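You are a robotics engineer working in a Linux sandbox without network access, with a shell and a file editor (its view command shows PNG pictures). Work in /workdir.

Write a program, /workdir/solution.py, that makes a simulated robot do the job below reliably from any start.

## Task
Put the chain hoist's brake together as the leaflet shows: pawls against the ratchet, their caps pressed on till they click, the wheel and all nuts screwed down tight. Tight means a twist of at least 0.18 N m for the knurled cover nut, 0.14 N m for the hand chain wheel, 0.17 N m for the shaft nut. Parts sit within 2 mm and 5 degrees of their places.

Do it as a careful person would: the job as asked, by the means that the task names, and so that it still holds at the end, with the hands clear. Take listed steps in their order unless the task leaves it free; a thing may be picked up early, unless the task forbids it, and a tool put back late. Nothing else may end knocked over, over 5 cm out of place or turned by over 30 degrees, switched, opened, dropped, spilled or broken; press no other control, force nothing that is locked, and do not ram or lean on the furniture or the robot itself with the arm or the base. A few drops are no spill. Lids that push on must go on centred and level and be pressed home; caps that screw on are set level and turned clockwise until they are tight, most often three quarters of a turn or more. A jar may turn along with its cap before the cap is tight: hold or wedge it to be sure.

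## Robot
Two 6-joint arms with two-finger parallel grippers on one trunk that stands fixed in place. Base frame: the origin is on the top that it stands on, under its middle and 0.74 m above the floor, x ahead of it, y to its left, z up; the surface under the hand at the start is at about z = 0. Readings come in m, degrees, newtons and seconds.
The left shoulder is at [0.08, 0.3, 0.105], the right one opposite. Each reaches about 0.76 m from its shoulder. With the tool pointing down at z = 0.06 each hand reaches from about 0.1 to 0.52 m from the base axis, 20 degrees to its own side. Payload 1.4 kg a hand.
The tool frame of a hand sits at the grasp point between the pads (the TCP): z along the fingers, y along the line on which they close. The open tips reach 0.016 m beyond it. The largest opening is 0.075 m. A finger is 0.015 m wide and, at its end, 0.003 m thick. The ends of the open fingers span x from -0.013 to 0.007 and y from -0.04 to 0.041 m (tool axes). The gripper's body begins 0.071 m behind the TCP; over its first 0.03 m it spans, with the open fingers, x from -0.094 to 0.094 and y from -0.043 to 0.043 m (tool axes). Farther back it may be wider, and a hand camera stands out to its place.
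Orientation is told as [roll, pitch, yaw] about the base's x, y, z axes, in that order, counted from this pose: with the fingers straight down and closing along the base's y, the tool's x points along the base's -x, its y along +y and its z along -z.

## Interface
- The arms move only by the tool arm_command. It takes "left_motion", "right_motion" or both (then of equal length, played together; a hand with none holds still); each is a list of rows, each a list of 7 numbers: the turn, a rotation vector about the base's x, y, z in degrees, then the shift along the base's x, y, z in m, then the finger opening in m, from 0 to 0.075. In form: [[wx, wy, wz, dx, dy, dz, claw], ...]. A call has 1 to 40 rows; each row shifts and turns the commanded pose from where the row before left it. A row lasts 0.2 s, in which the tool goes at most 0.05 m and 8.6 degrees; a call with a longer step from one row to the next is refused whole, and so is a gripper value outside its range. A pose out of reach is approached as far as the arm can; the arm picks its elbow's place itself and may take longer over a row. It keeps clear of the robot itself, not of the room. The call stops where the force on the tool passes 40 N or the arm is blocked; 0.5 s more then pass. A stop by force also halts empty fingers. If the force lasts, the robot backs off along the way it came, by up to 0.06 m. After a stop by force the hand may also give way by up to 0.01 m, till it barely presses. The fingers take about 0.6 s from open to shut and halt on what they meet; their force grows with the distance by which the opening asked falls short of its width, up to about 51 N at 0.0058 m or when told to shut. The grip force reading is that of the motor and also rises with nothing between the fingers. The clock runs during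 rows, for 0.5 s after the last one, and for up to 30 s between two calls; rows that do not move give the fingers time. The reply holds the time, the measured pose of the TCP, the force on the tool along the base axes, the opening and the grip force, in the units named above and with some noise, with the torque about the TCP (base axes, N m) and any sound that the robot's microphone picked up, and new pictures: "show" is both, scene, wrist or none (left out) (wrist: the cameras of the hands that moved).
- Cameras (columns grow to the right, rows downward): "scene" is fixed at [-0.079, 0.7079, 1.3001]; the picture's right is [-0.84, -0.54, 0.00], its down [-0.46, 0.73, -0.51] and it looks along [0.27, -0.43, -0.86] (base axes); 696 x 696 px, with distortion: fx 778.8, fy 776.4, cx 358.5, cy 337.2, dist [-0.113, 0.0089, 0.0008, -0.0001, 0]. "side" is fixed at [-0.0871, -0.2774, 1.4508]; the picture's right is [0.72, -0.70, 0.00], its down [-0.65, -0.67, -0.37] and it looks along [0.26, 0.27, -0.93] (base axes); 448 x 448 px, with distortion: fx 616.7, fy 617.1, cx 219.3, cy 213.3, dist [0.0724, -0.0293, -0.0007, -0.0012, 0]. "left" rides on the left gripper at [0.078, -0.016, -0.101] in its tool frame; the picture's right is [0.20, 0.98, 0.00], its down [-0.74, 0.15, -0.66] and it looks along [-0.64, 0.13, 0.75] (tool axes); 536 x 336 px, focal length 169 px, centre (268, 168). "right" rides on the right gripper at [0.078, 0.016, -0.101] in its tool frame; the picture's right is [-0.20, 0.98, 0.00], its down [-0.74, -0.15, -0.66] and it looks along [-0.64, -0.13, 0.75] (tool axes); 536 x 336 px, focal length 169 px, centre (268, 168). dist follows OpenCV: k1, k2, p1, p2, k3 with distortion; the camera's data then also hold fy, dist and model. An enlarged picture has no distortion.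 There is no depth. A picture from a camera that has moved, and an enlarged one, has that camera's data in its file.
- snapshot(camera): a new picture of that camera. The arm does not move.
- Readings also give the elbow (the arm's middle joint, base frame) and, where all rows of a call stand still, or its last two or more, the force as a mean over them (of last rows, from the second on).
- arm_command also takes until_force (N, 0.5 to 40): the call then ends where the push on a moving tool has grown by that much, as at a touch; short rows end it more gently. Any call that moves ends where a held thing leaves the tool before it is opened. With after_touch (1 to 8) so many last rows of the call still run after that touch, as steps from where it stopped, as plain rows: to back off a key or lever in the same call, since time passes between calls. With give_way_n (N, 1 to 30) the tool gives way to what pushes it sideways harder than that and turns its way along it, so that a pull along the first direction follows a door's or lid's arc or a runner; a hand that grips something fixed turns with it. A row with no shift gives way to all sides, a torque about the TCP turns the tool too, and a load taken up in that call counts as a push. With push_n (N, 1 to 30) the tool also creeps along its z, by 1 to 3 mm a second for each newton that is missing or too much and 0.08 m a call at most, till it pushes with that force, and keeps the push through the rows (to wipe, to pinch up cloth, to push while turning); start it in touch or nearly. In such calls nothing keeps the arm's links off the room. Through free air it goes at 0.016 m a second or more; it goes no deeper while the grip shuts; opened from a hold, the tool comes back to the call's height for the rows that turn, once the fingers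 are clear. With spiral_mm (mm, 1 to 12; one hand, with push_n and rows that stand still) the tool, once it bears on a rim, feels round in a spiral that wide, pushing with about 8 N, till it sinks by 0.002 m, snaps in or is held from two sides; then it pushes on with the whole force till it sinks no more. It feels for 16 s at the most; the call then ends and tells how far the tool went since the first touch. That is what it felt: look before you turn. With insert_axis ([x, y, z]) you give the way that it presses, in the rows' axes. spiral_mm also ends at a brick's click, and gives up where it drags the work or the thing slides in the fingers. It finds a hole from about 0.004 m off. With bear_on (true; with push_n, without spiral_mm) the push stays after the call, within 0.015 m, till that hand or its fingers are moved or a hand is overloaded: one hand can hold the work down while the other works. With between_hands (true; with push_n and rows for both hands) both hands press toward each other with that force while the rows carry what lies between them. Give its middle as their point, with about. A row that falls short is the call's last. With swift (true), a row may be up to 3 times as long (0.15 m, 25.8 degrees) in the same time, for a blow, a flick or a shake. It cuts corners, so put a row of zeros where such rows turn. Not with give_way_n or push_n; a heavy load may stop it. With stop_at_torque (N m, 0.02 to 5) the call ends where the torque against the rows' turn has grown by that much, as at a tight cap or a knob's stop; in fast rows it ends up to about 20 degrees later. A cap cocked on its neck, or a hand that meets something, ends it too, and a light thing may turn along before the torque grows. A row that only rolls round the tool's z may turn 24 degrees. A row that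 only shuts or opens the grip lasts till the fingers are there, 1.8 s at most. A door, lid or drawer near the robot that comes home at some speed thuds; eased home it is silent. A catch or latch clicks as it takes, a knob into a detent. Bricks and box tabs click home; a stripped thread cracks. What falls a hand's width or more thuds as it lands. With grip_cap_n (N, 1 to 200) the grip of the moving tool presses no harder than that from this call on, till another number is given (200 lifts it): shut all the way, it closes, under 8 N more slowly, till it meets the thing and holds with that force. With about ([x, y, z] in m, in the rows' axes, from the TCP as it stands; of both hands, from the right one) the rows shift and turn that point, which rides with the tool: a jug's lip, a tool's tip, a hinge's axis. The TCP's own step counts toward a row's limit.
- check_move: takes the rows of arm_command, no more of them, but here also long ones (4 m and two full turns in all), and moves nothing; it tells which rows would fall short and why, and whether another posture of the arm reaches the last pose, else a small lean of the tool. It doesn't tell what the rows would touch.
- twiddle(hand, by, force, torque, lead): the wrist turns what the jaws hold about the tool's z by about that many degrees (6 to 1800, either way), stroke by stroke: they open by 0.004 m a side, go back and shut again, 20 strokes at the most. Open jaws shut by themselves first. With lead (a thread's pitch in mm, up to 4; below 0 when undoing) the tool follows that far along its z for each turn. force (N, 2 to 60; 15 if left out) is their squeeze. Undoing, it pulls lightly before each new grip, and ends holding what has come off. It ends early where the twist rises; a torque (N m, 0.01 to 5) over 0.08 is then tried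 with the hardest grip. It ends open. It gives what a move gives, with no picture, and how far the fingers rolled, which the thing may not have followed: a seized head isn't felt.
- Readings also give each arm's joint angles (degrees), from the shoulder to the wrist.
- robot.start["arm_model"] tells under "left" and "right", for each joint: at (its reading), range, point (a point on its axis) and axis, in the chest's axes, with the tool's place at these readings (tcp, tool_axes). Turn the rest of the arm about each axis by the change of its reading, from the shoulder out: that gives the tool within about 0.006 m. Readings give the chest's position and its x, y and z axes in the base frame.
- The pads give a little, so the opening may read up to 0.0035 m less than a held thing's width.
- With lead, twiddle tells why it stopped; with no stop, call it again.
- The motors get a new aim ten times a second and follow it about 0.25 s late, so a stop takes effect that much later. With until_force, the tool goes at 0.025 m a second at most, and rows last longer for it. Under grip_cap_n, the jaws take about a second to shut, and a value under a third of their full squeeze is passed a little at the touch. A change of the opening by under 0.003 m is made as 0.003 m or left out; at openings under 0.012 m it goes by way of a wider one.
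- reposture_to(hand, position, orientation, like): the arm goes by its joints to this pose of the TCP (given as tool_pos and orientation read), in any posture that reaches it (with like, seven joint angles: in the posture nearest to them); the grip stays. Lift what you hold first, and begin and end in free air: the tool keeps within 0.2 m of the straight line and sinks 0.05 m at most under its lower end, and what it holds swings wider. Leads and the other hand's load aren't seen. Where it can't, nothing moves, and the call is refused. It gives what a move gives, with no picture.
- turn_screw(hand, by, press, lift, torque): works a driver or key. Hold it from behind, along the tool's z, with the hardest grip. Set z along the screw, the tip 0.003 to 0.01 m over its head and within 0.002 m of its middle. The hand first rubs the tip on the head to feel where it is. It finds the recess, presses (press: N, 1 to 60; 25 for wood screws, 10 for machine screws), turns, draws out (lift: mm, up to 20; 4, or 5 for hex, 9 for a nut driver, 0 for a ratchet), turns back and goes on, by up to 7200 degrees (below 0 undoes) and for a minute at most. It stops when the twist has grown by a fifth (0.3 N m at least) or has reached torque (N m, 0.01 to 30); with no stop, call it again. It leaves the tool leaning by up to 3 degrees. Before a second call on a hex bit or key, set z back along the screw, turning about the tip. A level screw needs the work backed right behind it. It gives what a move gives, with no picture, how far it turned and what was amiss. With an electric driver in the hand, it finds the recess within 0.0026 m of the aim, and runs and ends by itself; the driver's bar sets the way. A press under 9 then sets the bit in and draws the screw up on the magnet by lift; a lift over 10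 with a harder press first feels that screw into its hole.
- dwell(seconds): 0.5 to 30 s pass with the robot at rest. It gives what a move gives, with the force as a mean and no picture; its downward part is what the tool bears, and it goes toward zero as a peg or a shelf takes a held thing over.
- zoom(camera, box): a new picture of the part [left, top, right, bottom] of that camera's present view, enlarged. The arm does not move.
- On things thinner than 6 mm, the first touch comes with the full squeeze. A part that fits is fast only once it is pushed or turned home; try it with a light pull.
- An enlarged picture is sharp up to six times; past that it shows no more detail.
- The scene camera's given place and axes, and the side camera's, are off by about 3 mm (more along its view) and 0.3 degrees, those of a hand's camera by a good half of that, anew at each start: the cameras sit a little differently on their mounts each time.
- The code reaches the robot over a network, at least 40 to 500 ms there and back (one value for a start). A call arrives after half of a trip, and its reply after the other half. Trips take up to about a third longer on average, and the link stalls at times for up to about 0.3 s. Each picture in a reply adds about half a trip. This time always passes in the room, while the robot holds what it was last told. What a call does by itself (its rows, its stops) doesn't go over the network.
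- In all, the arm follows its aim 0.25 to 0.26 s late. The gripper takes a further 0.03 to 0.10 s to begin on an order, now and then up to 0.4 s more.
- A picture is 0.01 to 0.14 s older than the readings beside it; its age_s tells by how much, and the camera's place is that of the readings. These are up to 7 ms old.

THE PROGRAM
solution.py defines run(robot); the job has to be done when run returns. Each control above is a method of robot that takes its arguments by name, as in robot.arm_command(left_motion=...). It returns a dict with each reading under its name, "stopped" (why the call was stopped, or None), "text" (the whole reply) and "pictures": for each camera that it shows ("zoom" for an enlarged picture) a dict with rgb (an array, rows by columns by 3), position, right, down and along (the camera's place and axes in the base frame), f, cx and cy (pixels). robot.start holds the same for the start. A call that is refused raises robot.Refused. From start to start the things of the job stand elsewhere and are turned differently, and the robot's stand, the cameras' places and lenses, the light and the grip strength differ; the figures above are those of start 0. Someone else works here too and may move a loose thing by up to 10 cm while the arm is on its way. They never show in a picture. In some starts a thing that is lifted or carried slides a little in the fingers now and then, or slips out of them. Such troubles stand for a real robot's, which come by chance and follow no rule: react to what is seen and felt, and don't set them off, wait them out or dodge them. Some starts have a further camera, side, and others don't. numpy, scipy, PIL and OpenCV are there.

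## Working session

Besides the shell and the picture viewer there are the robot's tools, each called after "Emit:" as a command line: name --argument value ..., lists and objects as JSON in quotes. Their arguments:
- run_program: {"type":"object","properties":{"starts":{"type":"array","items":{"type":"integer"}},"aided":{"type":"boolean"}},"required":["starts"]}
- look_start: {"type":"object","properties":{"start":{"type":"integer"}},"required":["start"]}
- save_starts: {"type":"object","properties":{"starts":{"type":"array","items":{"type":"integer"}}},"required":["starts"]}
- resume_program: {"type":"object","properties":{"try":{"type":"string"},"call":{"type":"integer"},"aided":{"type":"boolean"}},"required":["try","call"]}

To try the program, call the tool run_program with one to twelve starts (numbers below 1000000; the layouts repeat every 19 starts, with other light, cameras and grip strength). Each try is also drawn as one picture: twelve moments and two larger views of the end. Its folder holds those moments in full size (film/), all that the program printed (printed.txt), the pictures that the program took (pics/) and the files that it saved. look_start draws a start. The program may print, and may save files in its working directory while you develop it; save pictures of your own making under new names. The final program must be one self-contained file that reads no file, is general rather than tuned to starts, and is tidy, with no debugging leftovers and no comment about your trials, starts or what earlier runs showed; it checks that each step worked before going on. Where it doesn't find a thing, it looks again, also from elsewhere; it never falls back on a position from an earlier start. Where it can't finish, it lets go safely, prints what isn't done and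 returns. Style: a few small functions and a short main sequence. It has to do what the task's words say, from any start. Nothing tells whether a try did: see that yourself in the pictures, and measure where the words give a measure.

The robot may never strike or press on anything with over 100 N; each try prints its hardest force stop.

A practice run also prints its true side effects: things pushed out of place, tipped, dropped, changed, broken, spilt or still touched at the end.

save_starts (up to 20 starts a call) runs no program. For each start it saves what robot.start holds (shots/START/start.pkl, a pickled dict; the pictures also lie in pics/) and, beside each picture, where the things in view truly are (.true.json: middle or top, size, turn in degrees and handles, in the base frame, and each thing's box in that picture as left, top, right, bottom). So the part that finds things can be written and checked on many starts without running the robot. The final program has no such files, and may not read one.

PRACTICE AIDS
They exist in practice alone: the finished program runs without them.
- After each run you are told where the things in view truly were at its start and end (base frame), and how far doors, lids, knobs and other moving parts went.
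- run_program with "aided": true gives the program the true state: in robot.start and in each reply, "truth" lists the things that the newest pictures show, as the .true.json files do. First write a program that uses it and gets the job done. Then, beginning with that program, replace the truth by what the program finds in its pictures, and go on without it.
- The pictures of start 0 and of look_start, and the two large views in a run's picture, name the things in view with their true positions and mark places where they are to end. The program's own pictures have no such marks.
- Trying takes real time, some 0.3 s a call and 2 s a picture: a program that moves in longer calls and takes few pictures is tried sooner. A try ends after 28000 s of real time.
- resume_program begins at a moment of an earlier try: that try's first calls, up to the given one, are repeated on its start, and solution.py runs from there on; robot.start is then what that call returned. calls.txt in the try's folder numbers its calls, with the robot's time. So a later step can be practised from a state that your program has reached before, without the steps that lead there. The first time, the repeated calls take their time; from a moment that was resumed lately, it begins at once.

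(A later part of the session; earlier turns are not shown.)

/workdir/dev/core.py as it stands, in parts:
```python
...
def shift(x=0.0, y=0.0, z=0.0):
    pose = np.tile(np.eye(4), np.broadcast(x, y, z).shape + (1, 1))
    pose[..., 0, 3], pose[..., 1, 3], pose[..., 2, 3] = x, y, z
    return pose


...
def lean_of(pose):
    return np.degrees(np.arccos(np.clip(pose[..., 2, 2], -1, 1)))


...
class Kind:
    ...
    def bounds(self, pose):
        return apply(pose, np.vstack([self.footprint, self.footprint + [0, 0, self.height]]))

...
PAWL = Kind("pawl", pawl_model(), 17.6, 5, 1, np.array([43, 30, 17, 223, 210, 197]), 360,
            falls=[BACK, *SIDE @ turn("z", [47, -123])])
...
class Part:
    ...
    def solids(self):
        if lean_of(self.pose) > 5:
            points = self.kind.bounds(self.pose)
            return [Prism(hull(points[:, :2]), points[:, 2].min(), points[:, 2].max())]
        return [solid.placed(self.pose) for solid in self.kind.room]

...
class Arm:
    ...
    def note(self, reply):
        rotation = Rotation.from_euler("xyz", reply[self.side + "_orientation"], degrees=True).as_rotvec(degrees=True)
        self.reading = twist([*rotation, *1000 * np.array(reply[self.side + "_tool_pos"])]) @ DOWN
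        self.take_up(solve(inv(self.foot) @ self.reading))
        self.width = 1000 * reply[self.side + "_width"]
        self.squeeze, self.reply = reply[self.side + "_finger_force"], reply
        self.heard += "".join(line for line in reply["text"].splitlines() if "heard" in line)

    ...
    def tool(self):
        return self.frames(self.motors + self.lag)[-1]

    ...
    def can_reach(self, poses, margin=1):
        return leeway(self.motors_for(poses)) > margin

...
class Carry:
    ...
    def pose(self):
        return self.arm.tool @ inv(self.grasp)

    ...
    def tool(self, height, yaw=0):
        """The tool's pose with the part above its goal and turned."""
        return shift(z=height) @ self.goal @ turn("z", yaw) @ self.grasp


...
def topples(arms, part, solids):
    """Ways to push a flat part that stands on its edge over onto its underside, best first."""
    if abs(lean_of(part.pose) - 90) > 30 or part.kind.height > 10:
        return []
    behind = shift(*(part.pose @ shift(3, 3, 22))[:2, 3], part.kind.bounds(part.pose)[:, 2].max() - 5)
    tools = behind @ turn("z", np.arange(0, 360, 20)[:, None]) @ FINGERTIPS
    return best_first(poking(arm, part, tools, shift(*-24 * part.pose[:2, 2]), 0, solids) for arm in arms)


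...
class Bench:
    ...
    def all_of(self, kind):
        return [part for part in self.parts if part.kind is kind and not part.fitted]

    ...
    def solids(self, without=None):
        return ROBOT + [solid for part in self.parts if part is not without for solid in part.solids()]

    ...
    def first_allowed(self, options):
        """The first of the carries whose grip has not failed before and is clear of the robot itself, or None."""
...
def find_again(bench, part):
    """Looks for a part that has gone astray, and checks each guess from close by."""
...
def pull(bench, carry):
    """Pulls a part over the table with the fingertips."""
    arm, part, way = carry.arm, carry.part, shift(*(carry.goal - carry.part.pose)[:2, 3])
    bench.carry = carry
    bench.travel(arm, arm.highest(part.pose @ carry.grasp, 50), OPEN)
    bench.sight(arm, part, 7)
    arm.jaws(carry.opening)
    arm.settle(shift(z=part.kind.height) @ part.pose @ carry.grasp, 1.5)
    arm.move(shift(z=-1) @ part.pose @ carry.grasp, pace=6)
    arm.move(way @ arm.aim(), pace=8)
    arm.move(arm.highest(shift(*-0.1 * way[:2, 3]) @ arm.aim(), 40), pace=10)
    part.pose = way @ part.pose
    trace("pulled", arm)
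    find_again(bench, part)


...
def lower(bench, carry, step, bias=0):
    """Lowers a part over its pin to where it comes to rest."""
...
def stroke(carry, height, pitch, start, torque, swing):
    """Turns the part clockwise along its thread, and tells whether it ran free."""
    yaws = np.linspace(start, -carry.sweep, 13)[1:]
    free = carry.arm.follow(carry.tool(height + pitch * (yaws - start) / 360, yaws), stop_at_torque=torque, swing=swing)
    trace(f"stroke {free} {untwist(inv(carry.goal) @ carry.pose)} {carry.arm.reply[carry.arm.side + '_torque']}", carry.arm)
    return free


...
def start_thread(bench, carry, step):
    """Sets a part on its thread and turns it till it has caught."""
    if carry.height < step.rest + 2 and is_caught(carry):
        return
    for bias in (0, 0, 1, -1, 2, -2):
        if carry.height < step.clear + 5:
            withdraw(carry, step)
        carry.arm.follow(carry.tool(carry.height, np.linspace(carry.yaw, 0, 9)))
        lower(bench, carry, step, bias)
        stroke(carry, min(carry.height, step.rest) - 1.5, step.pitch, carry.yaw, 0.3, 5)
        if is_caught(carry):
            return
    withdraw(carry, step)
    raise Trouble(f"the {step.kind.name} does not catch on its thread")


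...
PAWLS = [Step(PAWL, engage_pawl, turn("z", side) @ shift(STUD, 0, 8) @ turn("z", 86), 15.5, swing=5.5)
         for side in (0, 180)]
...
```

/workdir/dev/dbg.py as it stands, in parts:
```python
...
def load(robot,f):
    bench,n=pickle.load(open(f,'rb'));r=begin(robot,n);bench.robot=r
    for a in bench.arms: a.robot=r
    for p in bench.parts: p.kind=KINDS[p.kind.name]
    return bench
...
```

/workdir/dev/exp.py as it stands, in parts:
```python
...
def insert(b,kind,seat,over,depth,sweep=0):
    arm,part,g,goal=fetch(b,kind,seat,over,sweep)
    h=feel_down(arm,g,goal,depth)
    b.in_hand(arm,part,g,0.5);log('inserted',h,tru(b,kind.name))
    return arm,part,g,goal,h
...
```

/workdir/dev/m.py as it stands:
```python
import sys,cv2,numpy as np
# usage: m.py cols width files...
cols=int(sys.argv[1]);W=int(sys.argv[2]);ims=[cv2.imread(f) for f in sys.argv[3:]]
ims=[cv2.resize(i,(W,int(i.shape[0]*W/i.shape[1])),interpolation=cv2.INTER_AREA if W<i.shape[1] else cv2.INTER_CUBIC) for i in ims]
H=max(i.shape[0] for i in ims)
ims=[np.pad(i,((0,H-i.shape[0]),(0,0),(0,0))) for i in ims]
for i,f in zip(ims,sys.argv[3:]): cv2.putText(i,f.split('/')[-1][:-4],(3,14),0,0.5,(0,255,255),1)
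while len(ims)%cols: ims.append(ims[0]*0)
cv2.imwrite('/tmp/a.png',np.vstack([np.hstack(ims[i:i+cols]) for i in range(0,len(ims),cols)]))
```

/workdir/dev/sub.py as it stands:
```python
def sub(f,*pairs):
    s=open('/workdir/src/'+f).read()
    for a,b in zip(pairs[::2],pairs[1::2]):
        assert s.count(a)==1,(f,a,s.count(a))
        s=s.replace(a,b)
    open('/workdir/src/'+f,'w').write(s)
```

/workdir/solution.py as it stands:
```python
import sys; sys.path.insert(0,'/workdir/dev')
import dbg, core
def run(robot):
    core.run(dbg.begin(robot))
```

View /workdir/runs/050_start391/film.png

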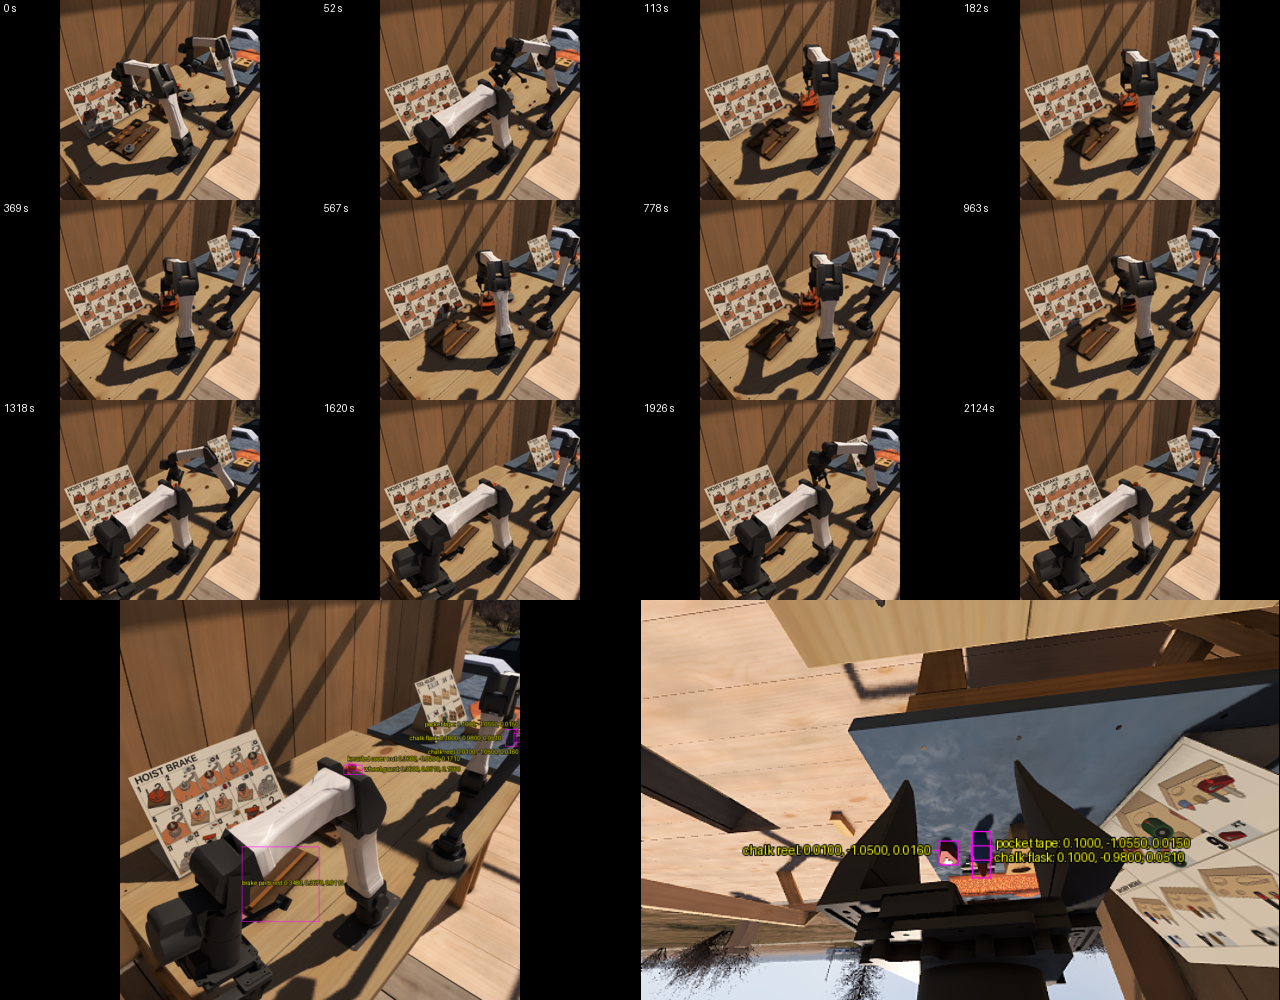

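```bash
cd /workdir; sed -n 526,612p runs/050_start391/dev.txt | cut -c1-190
```

```text
1011 1620.4 FETCH knurled cover nut right 5.6 tilt 40 sweep 120
1013 1623.3 sight right 0.83 [ 0.1   0.1  -0.07 17.55  4.49  3.15] [ 319.17 -390.62    3.15]
1021 1631.8 sight right 0.84 [ 0.12 -0.02 -0.04 -0.36  1.07  1.27] [ 319.26 -389.31    1.27]
1025 1637.0 grip right w 25.2 None
1027 1638.2 held right 0.85 [ 0.37  0.06  0.25 -0.82  0.76  0.26] [ 317.31 -389.01   27.53]
1030 1646.3 held right 0.86 [ 0.07 -0.17  0.23 -0.37  0.27  0.13] [360.89 -19.53 181.51]
1039 1653.9 gauge right 0.6 [ 0.13  0.03  0.21 -0.22  0.13  0.11] [360.6   51.07 120.11]
1039 1653.9 exact right 0.71 [-0.01  0.02 -0.01 -0.    0.52 -0.12] [360.6   51.59 119.99]
1039 1653.9 aligned [ 0.07  0.13  0.12 -0.73  0.13  9.19] right w 25.2 None
1040 1655.8 creep [-0.83  0.04  8.47] [1.9, 0.9, 3.1]
1041 1661.2 stroke True [   0.34    0.11 -120.04    1.93    0.09    8.63] [0.06, 0.05, 0.03] right w 25.2 None
1042 1662.8 pulled 8.6 10.1 [-1.9, -4.4, -3.2] right w 25.2 None
1044 1666.8 held right 0.86 [-0.37 -2.65  0.13  0.08  0.16 -0.03] [358.87 -18.49 184.56]
1051 1673.0 gauge right 0.64 [ 0.23 -0.06  0.06  0.43 -0.25  0.1 ] [361.25  50.7  120.1 ]
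1051 1673.0 exact right 0.73 [-0.01  0.02 -0.02  0.03  0.36 -0.1 ] [361.28  51.06 120.01]
1051 1673.0 aligned [-0.04 -0.08  0.11  0.31  0.91 10.97] right w 25.2 None
1052 1674.6 creep [0.65 1.06 9.17] [4.0, 1.6, 5.0]
1053 1675.5 creep [0.7  0.97 8.79] [3.2, 0.3, 6.7]
1054 1680.9 stroke True [  -0.03    0.23 -120.02    1.01    0.22    7.98] [0.05, 0.05, 0.03] right w 25.2 None
1055 1682.5 pulled 8.0 9.6 [-3.9, -5.1, -3.6] right w 25.2 None
1057 1686.5 held right 0.87 [-0.82 -5.54  0.12 -0.8   0.44 -0.39] [360.31 -18.89 183.24]
1064 1692.4 gauge right 0.63 [ 0.11 -0.04  0.03  0.1  -0.4  -0.04] [360.92  50.54 119.96]
1064 1692.4 exact right 0.72 [ 0.    0.01 -0.02  0.03  0.36 -0.14] [360.95  50.9  119.82]
1064 1692.4 aligned [-0.21 -0.1   0.18  0.54 -0.16 11.11] right w 25.2 None
1065 1694.1 creep [0.49 0.28 9.16] [3.0, 0.8, 6.1]
1066 1694.9 creep [0.48 0.28 8.79] [3.0, 1.4, 7.3]
1067 1700.4 stroke True [   0.28    0.02 -119.84    0.52   -1.11    8.54] [0.04, 0.07, 0.05] right w 25.2 None
1067 1700.4 TROUBLE the right arm cannot reach there knurled cover nut
1080 1718.5 found  0.15 [  -0.74 -179.8    -0.1    -2.03   -0.98   12.91] [ 478.97 -252.98   12.91] knurled cover nut scene
1082 1718.5 found  0.8 [ 0.12 -0.02 -0.48  1.77 -0.7   0.59] [ 467.77 -162.7     0.59] knurled cover nut side
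1084 1736.8 inspect right 0.89 [ 0.02  0.05  2.89  1.02 -1.09  1.63] [ 468.78 -163.8     2.22] 0.14
1086 1746.7 inspect right 0.83 [ 0.08 -0.03 -0.46 -0.08  2.27 -1.  ] [ 468.61 -161.53    1.22] 0.21
1087 1746.7 FETCH knurled cover nut right 5.2 tilt 40 sweep 120
1089 1755.4 sight right 0.84 [ 0.06  0.37 -0.56 -1.65 -0.24  0.67] [ 466.97 -161.83    1.89]
1093 1759.2 sight right 0.87 [-0.07 -0.32 -0.04  0.57 -0.16 -0.02] [ 467.54 -161.97    1.87]
1097 1764.0 grip right w 25.2 None
1099 1765.2 held right 0.86 [-0.64 -0.5  -0.04 -0.04  0.38  0.04] [ 466.31 -161.79   28.07]
1102 1770.9 held right 0.88 [ 0.08 -0.12 -0.04 -0.11  0.01  0.02] [361.57 -19.37 183.28]
1107 1774.8 gauge right 0.61 [ 0.03 -0.02  0.11 -0.04 -0.56  0.51] [360.78  50.38 120.51]
1107 1774.8 exact right 0.7 [-0.01  0.01 -0.   -0.02  0.55 -0.12] [360.76  50.93 120.39]
1107 1774.8 aligned [ 0.18 -0.24  0.09  0.42  0.83 10.26] right w 25.2 None
1108 1776.7 creep [0.3  0.94 8.68] [4.3, 1.7, 6.2]
1109 1777.5 creep [0.39 0.94 8.61] [3.8, 0.1, 6.0]
1110 1783.0 stroke True [  -0.13   -0.31 -119.9     1.24    0.33    8.39] [0.05, 0.0, 0.04] right w 25.2 None
1111 1784.6 pulled 8.4 6.6 [-2.1, -4.9, -4.0] right w 25.2 None
1113 1788.4 held right 0.86 [ 1.68 -4.89 -0.08 -0.93 -0.38 -0.43] [359.71 -19.69 179.49]
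1116 1790.6 gauge right 0.63 [ 0.09 -0.07  0.09  0.08 -0.26 -0.03] [360.89  50.68 119.97]
1116 1790.6 exact right 0.69 [ 0.    0.01  0.   -0.01  0.44 -0.13] [360.88  51.12 119.84]
1116 1790.6 aligned [ 0.21 -0.31  0.15 -0.36  0.89 11.61] right w 25.2 None
1117 1792.3 creep [-0.87  1.34  9.23] [4.6, 2.8, 5.1]
1118 1793.3 creep [-0.87  1.34  8.75] [2.9, 1.4, 6.9]
1119 1798.7 stroke True [   0.08    0.13 -119.7     0.86    0.5     8.17] [0.08, 0.1, 0.05] right w 25.2 None
1120 1800.3 pulled 8.2 8.0 [-1.7, -4.4, -3.1] right w 25.2 None
1122 1804.1 held right 0.85 [ 3.61 -5.76 -0.17 -1.1  -0.14  0.11] [360.72 -19.3  181.29]
1127 1808.5 gauge right 0.63 [ 0.07 -0.02 -0.01  0.08 -0.56  0.06] [360.9   50.38 120.06]
1127 1808.5 exact right 0.71 [ 0.01  0.02 -0.01  0.03  0.36 -0.22] [360.93  50.74 119.84]
1127 1808.5 aligned [-0.15 -0.03 -0.09 -0.76 -0.18 11.2 ] right w 25.0 None
1128 1810.2 creep [-0.17 -0.24  8.53] [5.1, 3.4, 3.4]
1129 1811.0 creep [0.37 0.35 8.09] [4.4, 2.8, 6.9]
1130 1816.5 stroke True [  -0.11    0.23 -119.84    1.29   -0.37    7.64] [0.51, -0.18, 0.08] right w 25.0 None
1130 1816.5 TROUBLE the right arm cannot reach there knurled cover nut
1133 1820.4 TROUBLE the right arm was stopped on its way: stopped in row 5 (right hand): the held thing left the tool; the commanded pose is now the measured one knurled cover nut
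1140 1829.1 found  0.82 [ -0.28  -0.25 -13.99  -1.15   0.79   0.65] [356.85 -26.21 164.65] knurled cover nut scene
1142 1842.3 inspect left 0.83 [  0.17  -0.15 -11.37   3.96   8.62   7.57] [362.75 -18.76 172.2 ] 0.46
1144 1850.0 inspect left 0.86 [ 0.09  0.25  5.08 -1.21  0.12  0.07] [361.7  -18.13 172.26] 0.22
1146 1860.8 FETCH knurled cover nut right 5.2 tilt 40 sweep 120
1148 1866.7 sight right 0.85 [-0.3   0.53  0.18 -0.6  -2.68 -0.5 ] [360.21 -20.44 171.76]
1154 1872.1 sight right 0.82 [ 0.24 -0.12  0.06 -0.49  0.   -0.63] [359.75 -20.27 171.14]
1160 1878.7 grip right w 25.7 None
1161 1880.1 TROUBLE the knurled cover nut is not well in the hand knurled cover nut
1168 1894.5 gauge left 0.7 [-0.35 -0.26 -0.02  2.37  2.2  -0.43] [363.19  53.14 119.57]
1168 1894.5 exact left 0.71 [ 0.01 -0.   -0.   -0.1   0.08 -0.02] [363.09  53.22 119.55]
1169 1894.5 sight left 0.85 [-0.05 -0.01  2.74 -0.51  0.19  0.55] [360.47 -18.7  172.55]
1169 1894.5 SEAT 0.85 [ -0.05   0.02 -57.65  -0.08   0.54   8.55]
1171 1901.5 REGRIP knurled cover nut right 5.5 tilt 40
1173 1907.4 gauge right 0.57 [-0.1  -0.35 -0.14  0.68 -1.61 -0.02] [361.5   49.33 119.98]
1173 1907.4 exact right 0.69 [ 0.04  0.09  0.03  0.08  0.04 -0.  ] [361.58  49.37 119.98]
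1177 1911.2 gauge right 0.57 [ 0.03  0.02  0.21 -1.41  1.24 -0.12] [359.41  52.18 119.88]
1177 1911.2 exact right 0.67 [ 0.01  0.08  0.01  0.15  0.2  -0.  ] [359.56  52.38 119.88]
1181 1916.1 grip right w 25.2 None
1182 1916.1 held right 0.88 [ 0.13  0.11  0.   -0.61 -0.75 -1.2 ] [360.48 -19.72 171.35]
1183 1917.8 pulled 7.4 1.3 [-2.0, 0.5, -13.6] right w 25.2 None
1188 1925.2 stroke True [  -0.1     0.36 -119.61    0.58    1.51    7.56] [0.15, 0.06, 0.07] right w 25.2 None
1193 1936.9 stroke True [   0.56    0.49 -119.52    1.62    1.32    5.77] [0.03, -0.11, 0.06] right w 25.2 None
1197 1947.4 stroke True [   0.83    0.23 -119.43    1.86    0.81    7.14] [-0.01, 0.2, 0.07] right w 25.0 None
1202 1958.8 stroke True [   0.48    1.18 -119.24    1.03    1.39    4.14] [-0.03, 0.09, 0.08] right w 25.2 None
1206 1969.2 stroke True [   0.87    0.72 -119.03    1.3     1.04    4.38] [-0.16, 0.1, 0.08] right w 25.2 None
```

```bash
cd /workdir; sed -n 250,300p runs/050_start389/dev.txt | cut -c1-170; echo; sed -n 372,440p runs/050_start396/dev.txt | cut -c1-170
```

```text
351 463.6 FETCH pawl left 2.7 tilt 25 sweep 0
353 468.3 sight left 0.81 [-0.06  0.1   1.02  0.19  3.75 -0.49] [ 237.06 -101.03   -0.49]
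361 477.4 sight left 0.81 [-0.04  0.06 -0.28  1.02 -1.78  0.05] [ 235.66 -102.61    0.05]
365 482.4 grip left w 15.4 None
367 483.6 held left 0.8 [ 0.93 -0.61  0.04 -0.26 -0.3  -0.03] [ 234.92 -102.3    26.29]
368 487.4 TROUBLE the left arm was stopped on its way: stopped in row 6 (left hand): the held thing left the tool; the commanded pose is now the measured one pawl
375 495.6 found  0.77 [-86.6  -28.16 -23.38  -0.73  -5.43   7.63] [227.27  47.47   7.63] pawl scene
377 516.6 inspect left 0.86 [ 0.36  0.57 -0.5   2.11 -1.9   1.95] [229.26  46.83  10.37] 89.6
380 543.5 inspect right 0.78 [-0.25 -0.49  0.8  -1.88 -0.33 -3.09] [226.1   48.43   9.59] 90.08
381 543.5 PULL pawl right 1.1 [202.13  47.15]
383 560.2 sight right 0.77 [ 0.43 -0.39  0.92 -1.5   0.98 -1.98] [224.08  49.06   7.96]
389 568.7 pulled right w 0.0 None
392 575.0 found  0.77 [-84.77 -32.28 -18.97   0.26  -5.38   7.33] [214.47  46.48   7.33] pawl scene
394 595.2 inspect right 0.78 [ 0.26  0.12  0.13  0.4  -1.6  -1.42] [212.99  46.79   8.89] 89.88
397 620.8 inspect left 0.86 [ 0.46  0.27 -0.47  2.13 -0.65  3.21] [216.37  45.86  10.6 ] 89.35
399 640.7 PULL pawl right 1.1 [192.66  42.18]
401 647.0 sight right 0.78 [-0.4  -0.7   1.33 -2.46  1.52 -4.2 ] [212.07  46.42   7.94]
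409 658.2 pulled right w 0.0 None
412 664.9 found  0.77 [-82.94 -36.3  -14.54  -1.02  -4.84   7.92] [202.16  43.47   7.92] pawl scene
414 684.6 inspect left 0.7 [ 0.66  0.52 -0.53  2.09 -2.32  2.55] [204.76  43.63  10.99] 89.37
417 710.8 inspect right 0.75 [-0.29 -0.15  0.72 -2.13 -0.64 -3.67] [200.69  44.79  10.31] 89.7
419 732.0 PULL pawl left 1.1 [177.43  38.88]
421 738.4 sight left 0.82 [ 0.13 -0.44 -0.15  0.92  0.71  2.44] [203.35  44.27  10.22]
429 749.0 pulled left w 0.0 None
432 755.0 found  0.76 [-80.19 -41.99  -8.63   2.6   -3.13   8.14] [191.02  39.86   8.14] pawl scene
434 774.7 inspect right 0.77 [ 0.96  0.73  0.25 -1.1  -1.87 -0.52] [189.81  41.46   9.11] 89.2
437 802.4 inspect left 0.85 [-0.58 -0.35 -0.38  3.06  0.29  2.48] [193.11  39.86  10.56] 89.88
438 802.4 PULL pawl left 1.1 [170.86  30.86]
440 820.0 sight left 0.77 [ 2.26  0.81 -1.41 -0.79  1.75 -0.99] [192.31  39.22   8.67]
448 830.6 pulled left w 0.0 None
451 836.4 found  0.79 [-77.01 -46.51  -3.18  -0.32  -5.93   8.72] [179.64  34.2    8.72] pawl scene
453 856.4 inspect left 0.75 [ 0.61  0.09 -0.07  2.66 -0.88  2.24] [182.45  33.76  10.92] 89.4
456 883.2 inspect right 0.73 [-0.12  0.35  0.17 -4.23 -1.28 -2.79] [177.95  36.1    9.63] 89.3
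458 905.7 PULL pawl left 1.1 [156.96  24.46]
460 911.9 sight left 0.88 [-0.38 -0.76 -0.71  2.26  1.81  3.04] [182.    35.06   9.39]
466 920.3 pulled left w 0.0 None
469 926.6 found  0.76 [-74.56 -50.12   1.24   0.13  -3.83   8.83] [173.18  29.47   8.83] pawl scene
471 947.1 inspect right 0.76 [ 0.27  0.64  0.08 -1.48 -1.97  0.11] [171.95  31.44   9.67] 89.26
474 974.6 inspect left 0.82 [-0.69 -0.85 -0.21  2.61  0.23  2.5 ] [175.3   30.94  10.93] 90.31
475 974.6 PULL pawl left 1.1 [155.56  17.29]
477 993.0 sight left 0.76 [-1.54 -1.46  9.12  1.62 -0.02 -1.75] [174.63  28.84  11.85]
485 1003.7 pulled left w 0.0 None
488 1010.3 found  0.85 [-0.44 -0.06  0.28 -3.8   2.08 -0.03] [166.24  24.83  -0.03] pawl scene
490 1030.2 inspect left 0.8 [0.26 0.18 0.28 0.86 2.41 1.25] [168.67  23.99   1.21] 0.22
493 1057.0 inspect right 0.79 [ 0.11  0.2  -0.69 -3.62 -4.21  0.39] [164.42  27.56   1.62] 0.33
496 1076.9 found  0.84 [-0.22  0.03  0.14 -3.55  1.9   0.28] [166.06  24.58   0.28] pawl scene
498 1097.1 inspect left 0.81 [0.25 0.13 0.31 1.07 2.73 1.24] [168.8   23.52   1.51] 0.17
501 1124.2 inspect right 0.86 [-0.1   0.07 -0.69 -3.82 -4.05  0.08] [164.73  27.3    1.59] 0.24
501 1124.2 TROUBLE there is no way to grip the pawl pawl
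504 1143.4 FETCH pawl left 2.5 tilt 20 sweep 0
506 1149.8 sight left 0.83 [ 0.25  0.56  0.96  1.73  3.54 -0.57] [168.26  25.56   1.01]

634 760.3 FETCH check washer left 2.3 tilt 25 sweep 0
636 764.3 sight left 0.88 [ 0.03 -0.02  0.16  0.01 -0.97  0.5 ] [301.3  224.29  21.5 ]
642 769.2 sight left 0.87 [ 0.05 -0.04 -0.06  0.67 -0.74  0.27] [301.06 223.29  21.27]
646 773.5 grip left w 24.4 None
648 774.6 held left 0.77 [ 0.26 -0.3  -0.01 -0.19 -0.21  0.04] [302.02 222.9   49.78]
650 778.5 held left 0.56 [-0.16  0.2  -0.01 -0.08 -0.12  0.05] [363.51  43.74 167.68]
657 783.8 gauge left 0.58 [-0.03 -0.17  0.   -1.04 -0.81 -0.07] [362.61  43.52 119.93]
657 783.8 exact left 0.62 [ 0.03  0.08 -0.02  0.08  0.    0.1 ] [362.69  43.52 120.03]
660 785.9 gauge left 0.58 [-0.02 -0.23  0.01 -0.11 -0.18 -0.32] [363.54  44.13 119.68]
660 785.9 exact left 0.62 [ 0.03  0.07  0.    0.05 -0.01  0.18] [363.59  44.12 119.87]
660 785.9 aligned [ 0.11  0.16 -0.07 -0.11  0.36 16.29] left w 24.4 None
661 787.3 creep [ 0.6   1.02 13.61] [3.4, -2.3, 3.0]
662 788.3 creep [ 0.6   1.03 13.26] [2.3, -1.0, 6.3]
663 805.2 spiral [ 7.54 -6.97 -0.18  1.22  1.14  7.07] left w 22.9 None
664 806.1 relaxed [ 8.24 -7.55  0.02  4.12  3.9   9.45] left w 22.9 stopped in row 2 (left hand): the force on the tool changed by as much
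667 808.0 held left 0.39 [-2.97  4.65 -0.01  0.98  1.12 -0.03] [363.42  43.41 166.29]
668 808.0 held left 0.48 [-19.91  22.44   0.25   0.47   0.34   6.25] [362.53  43.78 172.56]
677 818.2 gauge left 0.56 [-0.19 -0.18  0.08 -0.14 -0.23  0.23] [363.51  44.09 120.23]
677 818.2 exact left 0.6 [ 0.02  0.    0.   -0.08  0.03  0.06] [363.43  44.12 120.29]
677 818.2 aligned [ 0.22 -0.35 -0.05  0.38  0.65 17.46] left w 22.9 None
678 819.6 creep [ 2.05  2.7  16.99] [0.4, 1.3, 4.9]
679 838.7 spiral [ 6.41 -6.46  2.8  12.08  2.43  0.55] left w 22.9 None
680 839.7 relaxed [ 7.06 -7.18  3.16 13.35  4.62  4.04] left w 22.9 stopped in row 2 (left hand): the force on the tool changed by as much
682 840.8 held left 0.47 [-0.14  0.16  0.    0.05  0.07  0.14] [368.76  31.72 162.1 ]
691 850.1 gauge left 0.55 [-0.19 -0.11 -0.01  0.27 -0.02  0.04] [363.92  44.3  120.04]
691 850.1 exact left 0.6 [ 0.   -0.01  0.02 -0.11  0.04  0.05] [363.81  44.34 120.09]
691 850.1 aligned [ 0.   -0.07 -0.34 -0.44 -0.43 17.35] left w 22.9 None
692 851.5 creep [ 1.31  1.5  17.07] [-0.8, 1.3, 3.3]
693 855.4 spiral [ 3.25 -4.13  0.26 11.3  10.6   4.85] left w 22.9 stopped in row 3 (left hand): it sank and bears again, or is held from
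695 856.6 held left 0.48 [-0.07  0.1  -0.    0.09  0.11 -0.02] [374.65  36.3  161.46]
704 865.8 gauge left 0.56 [-0.11 -0.13  0.15  0.38 -0.22  0.16] [364.03  44.1  120.16]
704 865.8 exact left 0.6 [ 0.01 -0.01  0.02 -0.11  0.04  0.05] [363.92  44.14 120.21]
704 865.8 aligned [ 0.33 -0.24 -0.1  -0.29 -0.28 17.33] left w 22.9 None
705 867.2 creep [ 1.51  1.95 16.84] [0.6, 1.2, 4.3]
706 886.7 spiral [ 5.7  -7.32  1.11  7.95  8.51 -0.83] left w 22.9 None
707 888.1 relaxed [ 6.21 -8.2   1.1  10.23  9.45  2.95] left w 22.9 stopped in row 4 (left hand): the force on the tool changed by as much
708 889.2 TROUBLE the check washer does not go over its pin check washer
725 913.0 found  0.79 [-0.33 -0.35 -1.36  1.73  1.52  0.25] [ 209.73 -187.48    0.25] check washer scene
727 921.9 inspect left 0.86 [-0.11 -0.01  2.01  0.89  1.12  1.27] [ 210.64 -186.37    1.52] 0.57
730 936.2 inspect right 0.76 [ 0.38  0.6   1.95 -0.17 -3.66  0.84] [ 210.5  -190.02    2.39] 0.26
732 942.2 FETCH check washer left 2.3 tilt 30 sweep 0
734 950.3 sight left 0.86 [ 0.06 -0.42  0.11  0.94  5.75 -1.17] [ 211.18 -184.24    1.2 ]
738 953.8 sight left 0.9 [-0.08 -0.01 -0.05 -2.82 -1.54  0.39] [ 208.43 -185.91    1.59]
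748 966.0 grip left w 22.8 None
750 967.1 held left 0.86 [ 0.39  0.27  0.09 -0.02 -1.16  0.55] [ 207.51 -186.99   27.28]
752 971.2 held left 0.76 [-0.15 -0.09  0.12  0.08 -0.39 -0.21] [362.43  42.14 166.12]
759 976.5 gauge left 0.6 [-0.1  -0.15  0.03 -0.07  0.18 -0.21] [363.58  44.5  119.79]
759 976.5 exact left 0.63 [ 0.02  0.06 -0.02  0.05 -0.01  0.12] [363.63  44.49 119.91]
759 976.5 aligned [-0.2   0.31 -0.12  0.39 -0.04 15.75] left w 22.8 None
760 978.1 creep [-0.16  0.41 14.01] [2.6, -2.0, 6.0]
761 978.8 creep [-0.13  0.26 13.73] [1.8, -0.1, 6.5]
762 995.8 spiral [-4.48 -0.74 -0.13  0.75 -0.43 13.11] left w 22.8 None
763 996.7 relaxed [-5.05 -0.87 -0.09  0.82 -2.87 14.35] left w 22.8 stopped in row 2 (left hand): the force on the tool changed by as much
766 998.4 held left 0.77 [ 1.35  0.03  0.07  0.14 -0.28 -0.24] [362.42  45.62 166.95]
773 1003.8 gauge left 0.59 [-0.04 -0.09  0.04  0.02  0.07  0.02] [363.67  44.39 120.02]
773 1003.8 exact left 0.62 [ 0.02  0.06 -0.02  0.06 -0.01  0.1 ] [363.73  44.38 120.12]
773 1003.8 aligned [ 0.05  0.23 -0.19  0.23  0.37 15.46] left w 22.8 None
774 1005.4 creep [-0.12  0.69 12.26] [2.3, -0.6, 1.2]
775 1006.4 creep [-0.03  0.67  8.85] [2.4, -1.6, 0.3]
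776 1007.3 creep [0.   0.87 4.77] [2.3, -2.1, 2.9]
777 1008.5 creep [-0.49  0.62  1.39] [2.2, -1.0, 0.2]
778 1009.4 creep [-0.5   0.81 -0.41] [1.6, -0.8, 6.2]
782 1012.3 gauge left 0.62 [ 0.02 -0.09  0.   -0.03  0.21 -0.64] [363.62  44.53 119.36]
782 1012.3 exact left 0.65 [-0.04  0.01 -0.01  0.17 -0.05  0.11] [363.8   44.48 119.47]
783 1012.3 sight left 0.84 [-0.01 -0.11  0.14 -0.17 -0.02 -0.78] [363.53  44.2  143.22]
783 1012.3 SEAT 0.84 [-0.01 -0.11 -0.05 -0.17 -0.02 -0.78]
783 1012.3 DONE check washer
784 1012.3 FETCH shaft nut left 3.6 tilt 35 sweep 120
786 1015.5 sight left 0.87 [ 0.12  0.    0.76 -0.92  0.73  0.91] [177.9  -12.72   0.91]
```

```bash
cd /workdir; sed -n 293,322p runs/050_start397/dev.txt | cut -c1-170; grep -E "^(43[5-9]|44[0-7]|46[3-9]|47[0-5]) " runs/050_start397/moves.txt | cut -c1-220; cat dev/ev.sh; ls runs/050_start397/tr | grep -E "^04[3-9].*jpg" | tr '\n' ' '
```

```text
434 595.5 FETCH pawl cap left 6.1 tilt 35 sweep 0
436 603.2 sight left 0.82 [ 0.14 -0.04  0.04 -0.9   2.71 -0.63] [ 118.19 -195.97   -0.63]
442 609.0 sight left 0.83 [ 0.09 -0.07 -0.01 -1.6  -1.34  1.35] [ 116.46 -196.42    1.35]
446 613.8 TROUBLE the pawl cap is not between the fingers pawl cap
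453 624.4 found  0.65 [ 0.18 -0.07 -0.04  1.31 -2.34  0.76] [ 119.31 -200.34    0.76] pawl cap scene
455 636.9 inspect left 0.75 [ 0.16 -0.18 -0.55  0.72  2.67  0.03] [ 120.02 -197.68    0.8 ] 0.42
458 655.1 inspect right 0.58 [-0.57 -0.23  3.03  1.47 -1.12 -0.18] [ 121.48 -198.81    0.61] 0.54
462 665.2 FETCH pawl cap left 5.9 tilt 30 sweep 0
464 673.4 sight left 0.81 [ 0.77 -0.46 -0.11 -1.64  1.97 -1.35] [ 119.77 -196.92   -0.76]
468 677.2 sight left 0.8 [ 0.06 -0.05 -0.01 -1.7  -0.52  1.16] [ 118.07 -197.52    0.37]
474 684.5 TROUBLE the pawl cap is not between the fingers pawl cap
481 695.8 found  0.65 [ 0.23 -0.14  0.4   0.86 -3.49  1.  ] [ 115.86 -201.49    1.  ] pawl cap scene
483 709.7 inspect left 0.69 [ 0.07 -0.2  -2.78  0.96  2.13  0.82] [ 116.8  -199.36    1.83] 0.45
485 717.8 inspect left 0.8 [ 0.15 -0.2   1.83 -1.93  1.33 -2.35] [ 114.94 -197.94   -0.52] 0.71
486 717.8 FETCH pawl cap left 6.6 tilt 35 sweep 0
488 724.9 sight left 0.81 [ 0.01 -0.4  -0.12  0.15 -0.74 -0.81] [ 115.1  -198.68   -0.72]
494 731.2 sight left 0.85 [-0.15 -0.07  0.   -0.72 -0.4   1.08] [ 114.35 -199.08    0.34]
498 736.2 grip left w 13.7 None
500 737.4 held left 0.82 [-0.34  0.58 -0.01 -0.01 -0.01 -0.39] [ 113.99 -199.63   25.95]
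502 742.8 held left 0.85 [ 0.15 -0.63  0.01  0.07 -0.05 -0.13] [316.98  45.08 117.06]
511 752.2 gauge left 0.52 [-0.24 -0.07  0.03  0.75 -0.15  1.72] [365.55  47.99 121.72]
511 752.2 exact left 0.59 [ 0.03  0.03  0.02 -0.06 -0.03 -0.06] [365.49  47.96 121.66]
514 754.5 gauge left 0.52 [-0.2   0.   -0.    0.07  0.03  0.07] [364.86  48.17 120.07]
514 754.5 exact left 0.6 [ 0.05  0.02  0.02 -0.06 -0.03 -0.09] [364.8   48.14 119.97]
514 754.5 aligned [ 0.06  0.01  0.19  0.47  0.26 10.16] left w 13.7 None
515 756.1 creep [-0.37  0.    6.99] [0.4, 0.7, 1.6]
516 757.1 creep [-0.46  0.01  3.99] [0.9, 0.8, 1.5]
517 758.1 creep [-0.64 -0.11  1.4 ] [1.0, 0.4, 2.7]
518 758.9 creep [-0.83 -0.21  0.29] [0.9, -0.6, 4.5]
519 761.0 pressed 12 [-0.26  0.65  0.21 -0.95 -0.35 -1.13]  left w 13.7 None
435 603.2 l 33 [-5.8, -24.1, -210.9, 38.5, -828.1, -71.5] 44.9 {} -> [121.0, -192.8, 75.1] F [-1.5, 6.8, -1.7] M [0.04, 0.0, -0.04] w 44.8 0.0 
437 604.3 l 1 [-0.1, 0.0, -0.3, -0.1, -0.3, -29.9] 26.9 {} -> [121.3, -194.4, 46.3] F [-0.6, 0.4, 2.5] M [0.08, 0.01, 0.06] w 27.0 0.0 
438 605.1 l 1 [-0.9, 0.2, -0.4, 2.8, -0.5, 4.6] 26.9 {} -> [124.3, -193.9, 46.8] F [1.2, -5.5, 0.2] M [0.08, -0.03, 0.04] w 27.0 0.1 
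439 606.5 l 4 [0.9, -0.2, 0.4, -2.9, 0.4, -12.7] 26.9 {} -> [121.1, -194.9, 38.1] F [-1.0, 4.4, -0.5] M [-0.03, 0.03, 0.0] w 27.0 0.0 
440 607.4 l 2 [-1.2, 0.2, -0.3, 3.6, 0.5, 14.2] 26.9 {} -> [125.7, -194.5, 49.0] F [-1.6, 2.7, -0.3] M [-0.03, 0.0, 0.07] w 27.0 0.2 
441 609.0 l 5 [1.4, -0.3, 0.6, -4.6, 0.6, -15.5] 26.9 {} -> [119.9, -193.3, 36.0] F [0.0, -0.8, 1.9] M [0.01, 0.02, -0.04] w 27.0 0.2 
443 610.3 l 2 [-0.8, 0.2, -0.3, 0.3, -2.2, 13.5] 26.9 {} -> [120.4, -196.8, 46.1] F [-0.4, 1.4, -2.0] M [-0.06, -0.06, -0.02] w 27.0 0.0 
444 611.7 l 4 [0.9, -0.2, 0.4, -3.0, 0.4, -12.7] 26.9 {} -> [117.7, -195.1, 36.8] F [0.3, -0.3, 1.5] M [0.01, -0.01, -0.08] w 27.0 0.0 
445 612.8 l 4 [0.1, 0.0, 0.0, -0.5, -0.1, -12.9] 26.9 {} -> [117.8, -195.7, 33.7] F [0.3, 0.0, 1.6] M [0.0, 0.03, 0.0] w 27.0 0.1 left hand out of reach, approached as far as the arm can: row 3 (row 3: the arm would meet
446 613.8 l 1 [0.0, 0.0, 0.0, 0.0, 0.0, 0.0] 0.0 {} -> [117.7, -195.7, 33.5] F [0.7, -1.0, 2.1] M [0.04, 0.04, -0.01] w 0.0 41.4 
463 673.4 l 35 [3.5, -8.8, -222.8, 43.8, -828.3, -70.5] 44.9 {} -> [126.0, -195.8, 77.6] F [-2.7, 8.2, -2.7] M [-0.05, -0.02, 0.07] w 44.8 0.1 
465 675.0 l 1 [0.3, -0.0, -0.6, -3.9, 0.1, -31.2] 26.9 {} -> [121.6, -196.2, 47.3] F [0.6, -1.5, 1.8] M [0.06, 0.01, 0.03] w 27.0 0.1 
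466 675.8 l 1 [-0.9, 0.3, -0.3, 2.8, -0.6, 4.6] 26.9 {} -> [124.0, -196.7, 47.5] F [0.3, -1.0, -2.9] M [-0.03, -0.01, 0.06] w 27.0 0.1 
467 677.2 l 4 [0.9, -0.3, 0.3, -2.9, 0.5, -12.6] 26.9 {} -> [121.9, -196.6, 38.8] F [-1.8, 6.6, -1.3] M [0.01, 0.0, -0.01] w 27.0 0.0 
469 678.5 l 2 [-0.6, 0.1, -0.0, 0.4, -0.6, 12.8] 26.9 {} -> [122.0, -197.5, 49.5] F [-1.5, 5.1, -2.1] M [-0.07, 0.02, -0.03] w 27.0 0.0 
470 679.9 l 4 [0.9, -0.3, 0.3, -2.9, 0.5, -12.6] 26.9 {} -> [119.2, -197.6, 39.2] F [-0.9, 6.4, -0.6] M [-0.05, 0.01, -0.01] w 27.0 0.0 
471 680.8 l 2 [-1.4, 0.4, -0.4, 4.5, -0.3, 15.1] 26.9 {} -> [123.4, -197.2, 49.9] F [-0.1, -1.7, -2.0] M [-0.03, 0.0, 0.06] w 27.0 0.0 
472 682.4 l 5 [1.4, -0.5, 0.5, -4.5, 0.8, -15.4] 26.9 {} -> [119.4, -196.3, 39.6] F [0.8, 0.9, 2.5] M [0.02, 0.05, -0.02] w 27.0 0.1 
473 683.6 l 4 [0.1, -0.1, 0.1, -0.4, -0.3, -13.8] 26.9 {} -> [118.4, -196.0, 33.1] F [0.2, 0.6, 1.4] M [0.05, -0.01, -0.06] w 27.0 0.1 left hand out of reach, approached as far as the arm can: row 3 (row 3: the arm would
474 684.5 l 1 [0.0, 0.0, 0.0, 0.0, 0.0, 0.0] 0.0 {} -> [117.7, -196.8, 33.5] F [0.0, 1.7, 2.0] M [0.07, 0.03, -0.03] w 0.0 41.6 
#!/bin/bash
# ev.sh run start from to
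awk -v a=$3 -v b=$4 '$1>=a && $1<=b' /workdir/runs/$1_start$2/dev.txt | grep -v " gauge \| exact \| creep " | awk '!($3=="found" && $4<0.25)' | sed -E 's/ +/ /g; s/\[ /[/g; s/^([0-9]+) [0-9.]+ /\1 /; s/was stopped on its way: the held thing left the tool//; s/(found|sight|held|inspect)( left| right)? ([0-9.]+) \[[^]]*\]/\1\2 \3/' | cut -c1-${5:-150}
0430_exact.jpg 0430_gauge.jpg 0431_sight.jpg 0436_sight.jpg 0442_sight.jpg 0446_TROUBLE_w.jpg 0448_TROUBLE_s.jpg 0453_found.jpg 0455_inspect.jpg 0458_inspect.jpg 0464_sight.jpg 0468_sight.jpg 0474_TROUBLE_w.jpg 0476_TROUBLE_s.jpg 0481_found.jpg 0483_inspect.jpg 0485_inspect.jpg 0488_sight.jpg 0494_sight.jpg 
```

```bash
cd /workdir; cat runs/047_start197/solution.py; grep -E "^(36[7-9]|37[0-9]|38[0-9]) " runs/050_start389/moves.txt | cut -c1-200; sed -n 368,382p runs/050_start389/calls.txt; python3 dev/m.py 4 400 runs/050_start389/tr/{0377_inspect,0380_inspect,0383_sight,0421_sight}.jpg
```

```text
import sys; sys.path.insert(0,'/workdir/dev')
import dbg, core, numpy as np
from core import *
def run(robot):
    b=dbg.load(robot,'/workdir/runs/044_start197/ck_9.pkl')
    for a in b.arms:
        a.note(robot.start);a.command=a.reading;a.opening=a.width
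    b.busy=[b.arms[1]];b.carry=None
    w=b.all_of(WASHER)[0];w.pose=b.hoist@shift(z=PLATE+59)
    step=DRIVE[1];b.step=step
    try:
        find_again(b,w)
        persist(5,fit_part,b,step)
    except Trouble as t: print('end',t)
368 487.4 l 10 [2.5, -0.4, -28.9, 82.6, 264.4, 83.1] 0.0 {} -> [256.1, 43.7, 103.9] F [1.1, -2.6, -1.3] M [0.0, -0.05, 0.05] w 0.0 35.1 stopped in row 6 (left hand): the held thing left the tool; the 
371 488.9 l 1 [0.0, 0.0, 0.0, 0.0, 0.0, 0.0] 23.6 {} -> [256.5, 44.0, 103.8] F [-0.4, -0.6, -1.1] M [-0.02, 0.01, 0.02] w 24.0 0.1 
372 490.1 l 3 [-0.1, -0.1, 0.2, 1.2, 0.9, 40.5] 23.6 {} -> [258.0, 43.9, 143.3] F [-0.3, -0.2, -1.7] M [-0.04, -0.08, 0.03] w 24.0 0.1 
373 495.6 l 22 [7.4, 10.8, 151.1, -166.7, 598.7, 2.8] 75.0 {} -> [89.5, 640.8, 147.3] F [0.4, 3.4, 1.9] M [-0.05, 0.03, -0.01] w 75.1 0.1 
376 516.6 l 27 [24.1, -36.3, -121.1, 142.4, -609.7, -76.4] 75.0 {} -> [231.9, 34.6, 70.7] F [-0.3, 0.2, 0.7] M [0.05, 0.03, -0.07] w 75.1 0.0 
378 537.4 l 26 [-22.1, 30.6, 125.5, -141.3, 608.7, 76.5] 75.0 {} -> [89.8, 641.1, 148.4] F [-0.4, -4.7, -2.2] M [0.01, -0.01, 0.06] w 75.1 0.0 
379 543.5 r 25 [14.7, -14.4, 146.1, 146.6, 693.8, -72.8] 75.0 {} -> [239.5, 43.4, 72.4] F [0.3, -1.1, 2.6] M [-0.09, 0.0, 0.01] w 75.1 0.1 
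382 560.2 r 1 [-4.4, 2.8, 0.3, 14.4, -1.5, 15.0] 75.0 {} -> [254.4, 42.2, 87.8] F [-2.7, -3.7, -1.2] M [-0.01, -0.04, 0.0] w 75.1 0.1 
384 562.1 r 1 [0.0, 0.0, 0.0, 0.0, 0.0, 0.0] 0.0 {} -> [254.1, 41.8, 87.3] F [1.5, 2.3, 1.1] M [-0.01, 0.0, 0.01] w 0.0 38.4 
385 563.4 r 3 [1.1, -0.2, 1.2, -0.9, 0.1, -32.9] 0.0 {} -> [252.5, 42.1, 53.6] F [1.1, 2.5, 0.2] M [-0.04, 0.03, -0.02] w 0.0 38.0 
386 564.6 r 3 [-0.6, 0.1, -0.5, -2.0, 0.7, -11.3] 0.0 {} -> [251.0, 42.8, 43.9] F [0.5, -0.4, 1.8] M [-0.03, 0.03, 0.03] w 0.0 38.2 
387 565.7 r 2 [0.1, -0.1, -0.3, -0.2, 0.3, -9.6] 0.0 {} -> [251.2, 42.9, 33.9] F [-0.3, -1.6, 1.7] M [-0.04, 0.06, 0.04] w 0.0 38.5 
388 567.1 r 4 [0.0, 0.1, 0.0, -24.3, -1.0, 0.1] 0.0 {} -> [227.7, 42.8, 33.7] F [3.6, 4.6, 0.8] M [-0.03, 0.04, 0.07] w 0.0 38.5 
389 568.7 r 5 [0.0, -0.0, -0.0, 2.8, -0.4, 40.3] 0.0 {} -> [229.7, 42.0, 74.1] F [-0.9, 0.5, -2.1] M [0.03, -0.02, 0.02] w 0.0 38.3 
368 487.4 s arm_command
369 487.5 s zoom
370 487.7 s zoom
371 488.9 s arm_command
372 490.1 s arm_command
373 495.6 s arm_command
374 495.8 s snapshot
375 496.5 s zoom
376 516.6 s arm_command
377 516.7 s zoom
378 537.4 s arm_command
379 543.5 s arm_command
380 543.6 s zoom
381 559.4 s check_move
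382 560.2 s arm_command
```

View /tmp/a.png

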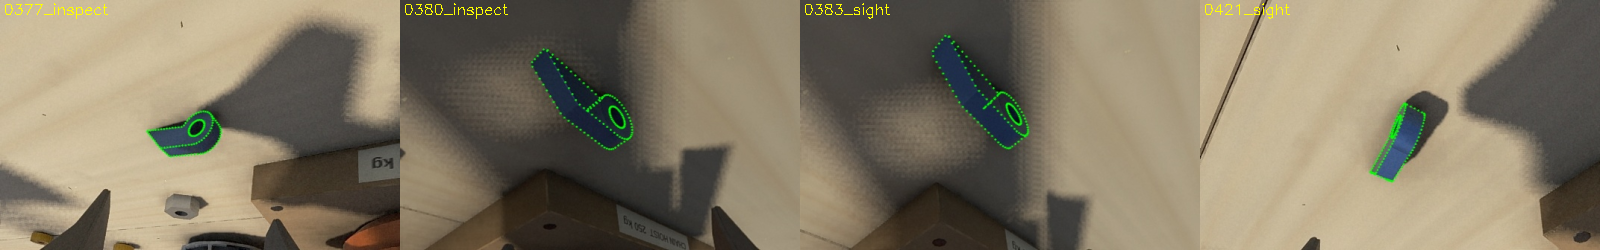

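```bash
cd /workdir; python3 - <<'E'
import sys; sys.path.insert(0,'/workdir/dev')
from sub import sub
sub('e_plan.py','''    """Ways to push a flat part that stands on its edge over onto its underside, best first."""''',
'''    """Ways to tip a flat part that stands on its edge onto its underside with a rising push, best first."""''',
'part.kind.bounds(part.pose)[:, 2].max() - 5)','part.kind.bounds(part.pose)[:, 2].max() - 13)',
'shift(*-24 * part.pose[:2, 2])','shift(*-27 * part.pose[:2, 2], 14)')
sub('h_skills.py','shift(*(carry.goal - carry.part.pose)[:2, 3])','shift(*(carry.goal - carry.part.pose)[:3, 3])',
'''        lower(bench, carry, step, bias)
        stroke(''','''        lower(bench, carry, step, bias)
        if not carry.arm.can_reach(carry.tool(step.rest + 8, np.array([0, -carry.sweep])), 0).all():
            break
        stroke(''')
E
python3 dev/build.py
cat > solution.py <<'E'
import sys; sys.path.insert(0,'/workdir/dev')
import dbg, core, numpy as np
from core import *
def run(robot):
    b=dbg.load(robot,'/workdir/runs/050_start389/ck_5.pkl')
    for a in b.arms:
        a.note(robot.start);a.command=a.reading;a.opening=a.width
    b.busy=[];b.carry=None
    w=b.all_of(PAWL)[0];w.pose=shift(230,45)
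    step=PAWLS[1];b.step=step
    try:
        find_again(b,w)
        for k in range(3):
            w=b.all_of(PAWL)[0]
            c=b.first_allowed(topples(b.arms,w,b.solids(w)))
            print(k,lean_of(w.pose),w.pose[:3,3],c and (c.arm.side,c.cost))
            if not c: break
            pull(b,c)
    except Trouble as t: print('end',t)
E
python3 - <<'E'
import sys; sys.path.insert(0,'/workdir/dev')
from dbg import *
b,n=pickle.load(open('/workdir/runs/050_start389/ck_5.pkl','rb'));print(n,[(p.kind.name,p.fitted) for p in b.parts if 'pawl' in p.kind.name])
E
```

```text
633 [('pawl', True), ('pawl cap', True), ('pawl cap', True), ('pawl', True)]
```

```bash
cd /workdir; sed -i 's/ck_5.pkl/ck_4.pkl/; s/    w=b.all_of(PAWL)\[0\];w.pose=shift(230,45)/    b.parts.remove(b.all_of(PAWL)[0]);w=b.all_of(PAWL)[0];w.pose=shift(230,45)/' solution.py; cat solution.py | sed -n 4,12p
```

```text
def run(robot):
    b=dbg.load(robot,'/workdir/runs/050_start389/ck_4.pkl')
    for a in b.arms:
        a.note(robot.start);a.command=a.reading;a.opening=a.width
    b.busy=[];b.carry=None
    b.parts.remove(b.all_of(PAWL)[0]);w=b.all_of(PAWL)[0];w.pose=shift(230,45)
    step=PAWLS[1];b.step=step
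    try:
        find_again(b,w)
```

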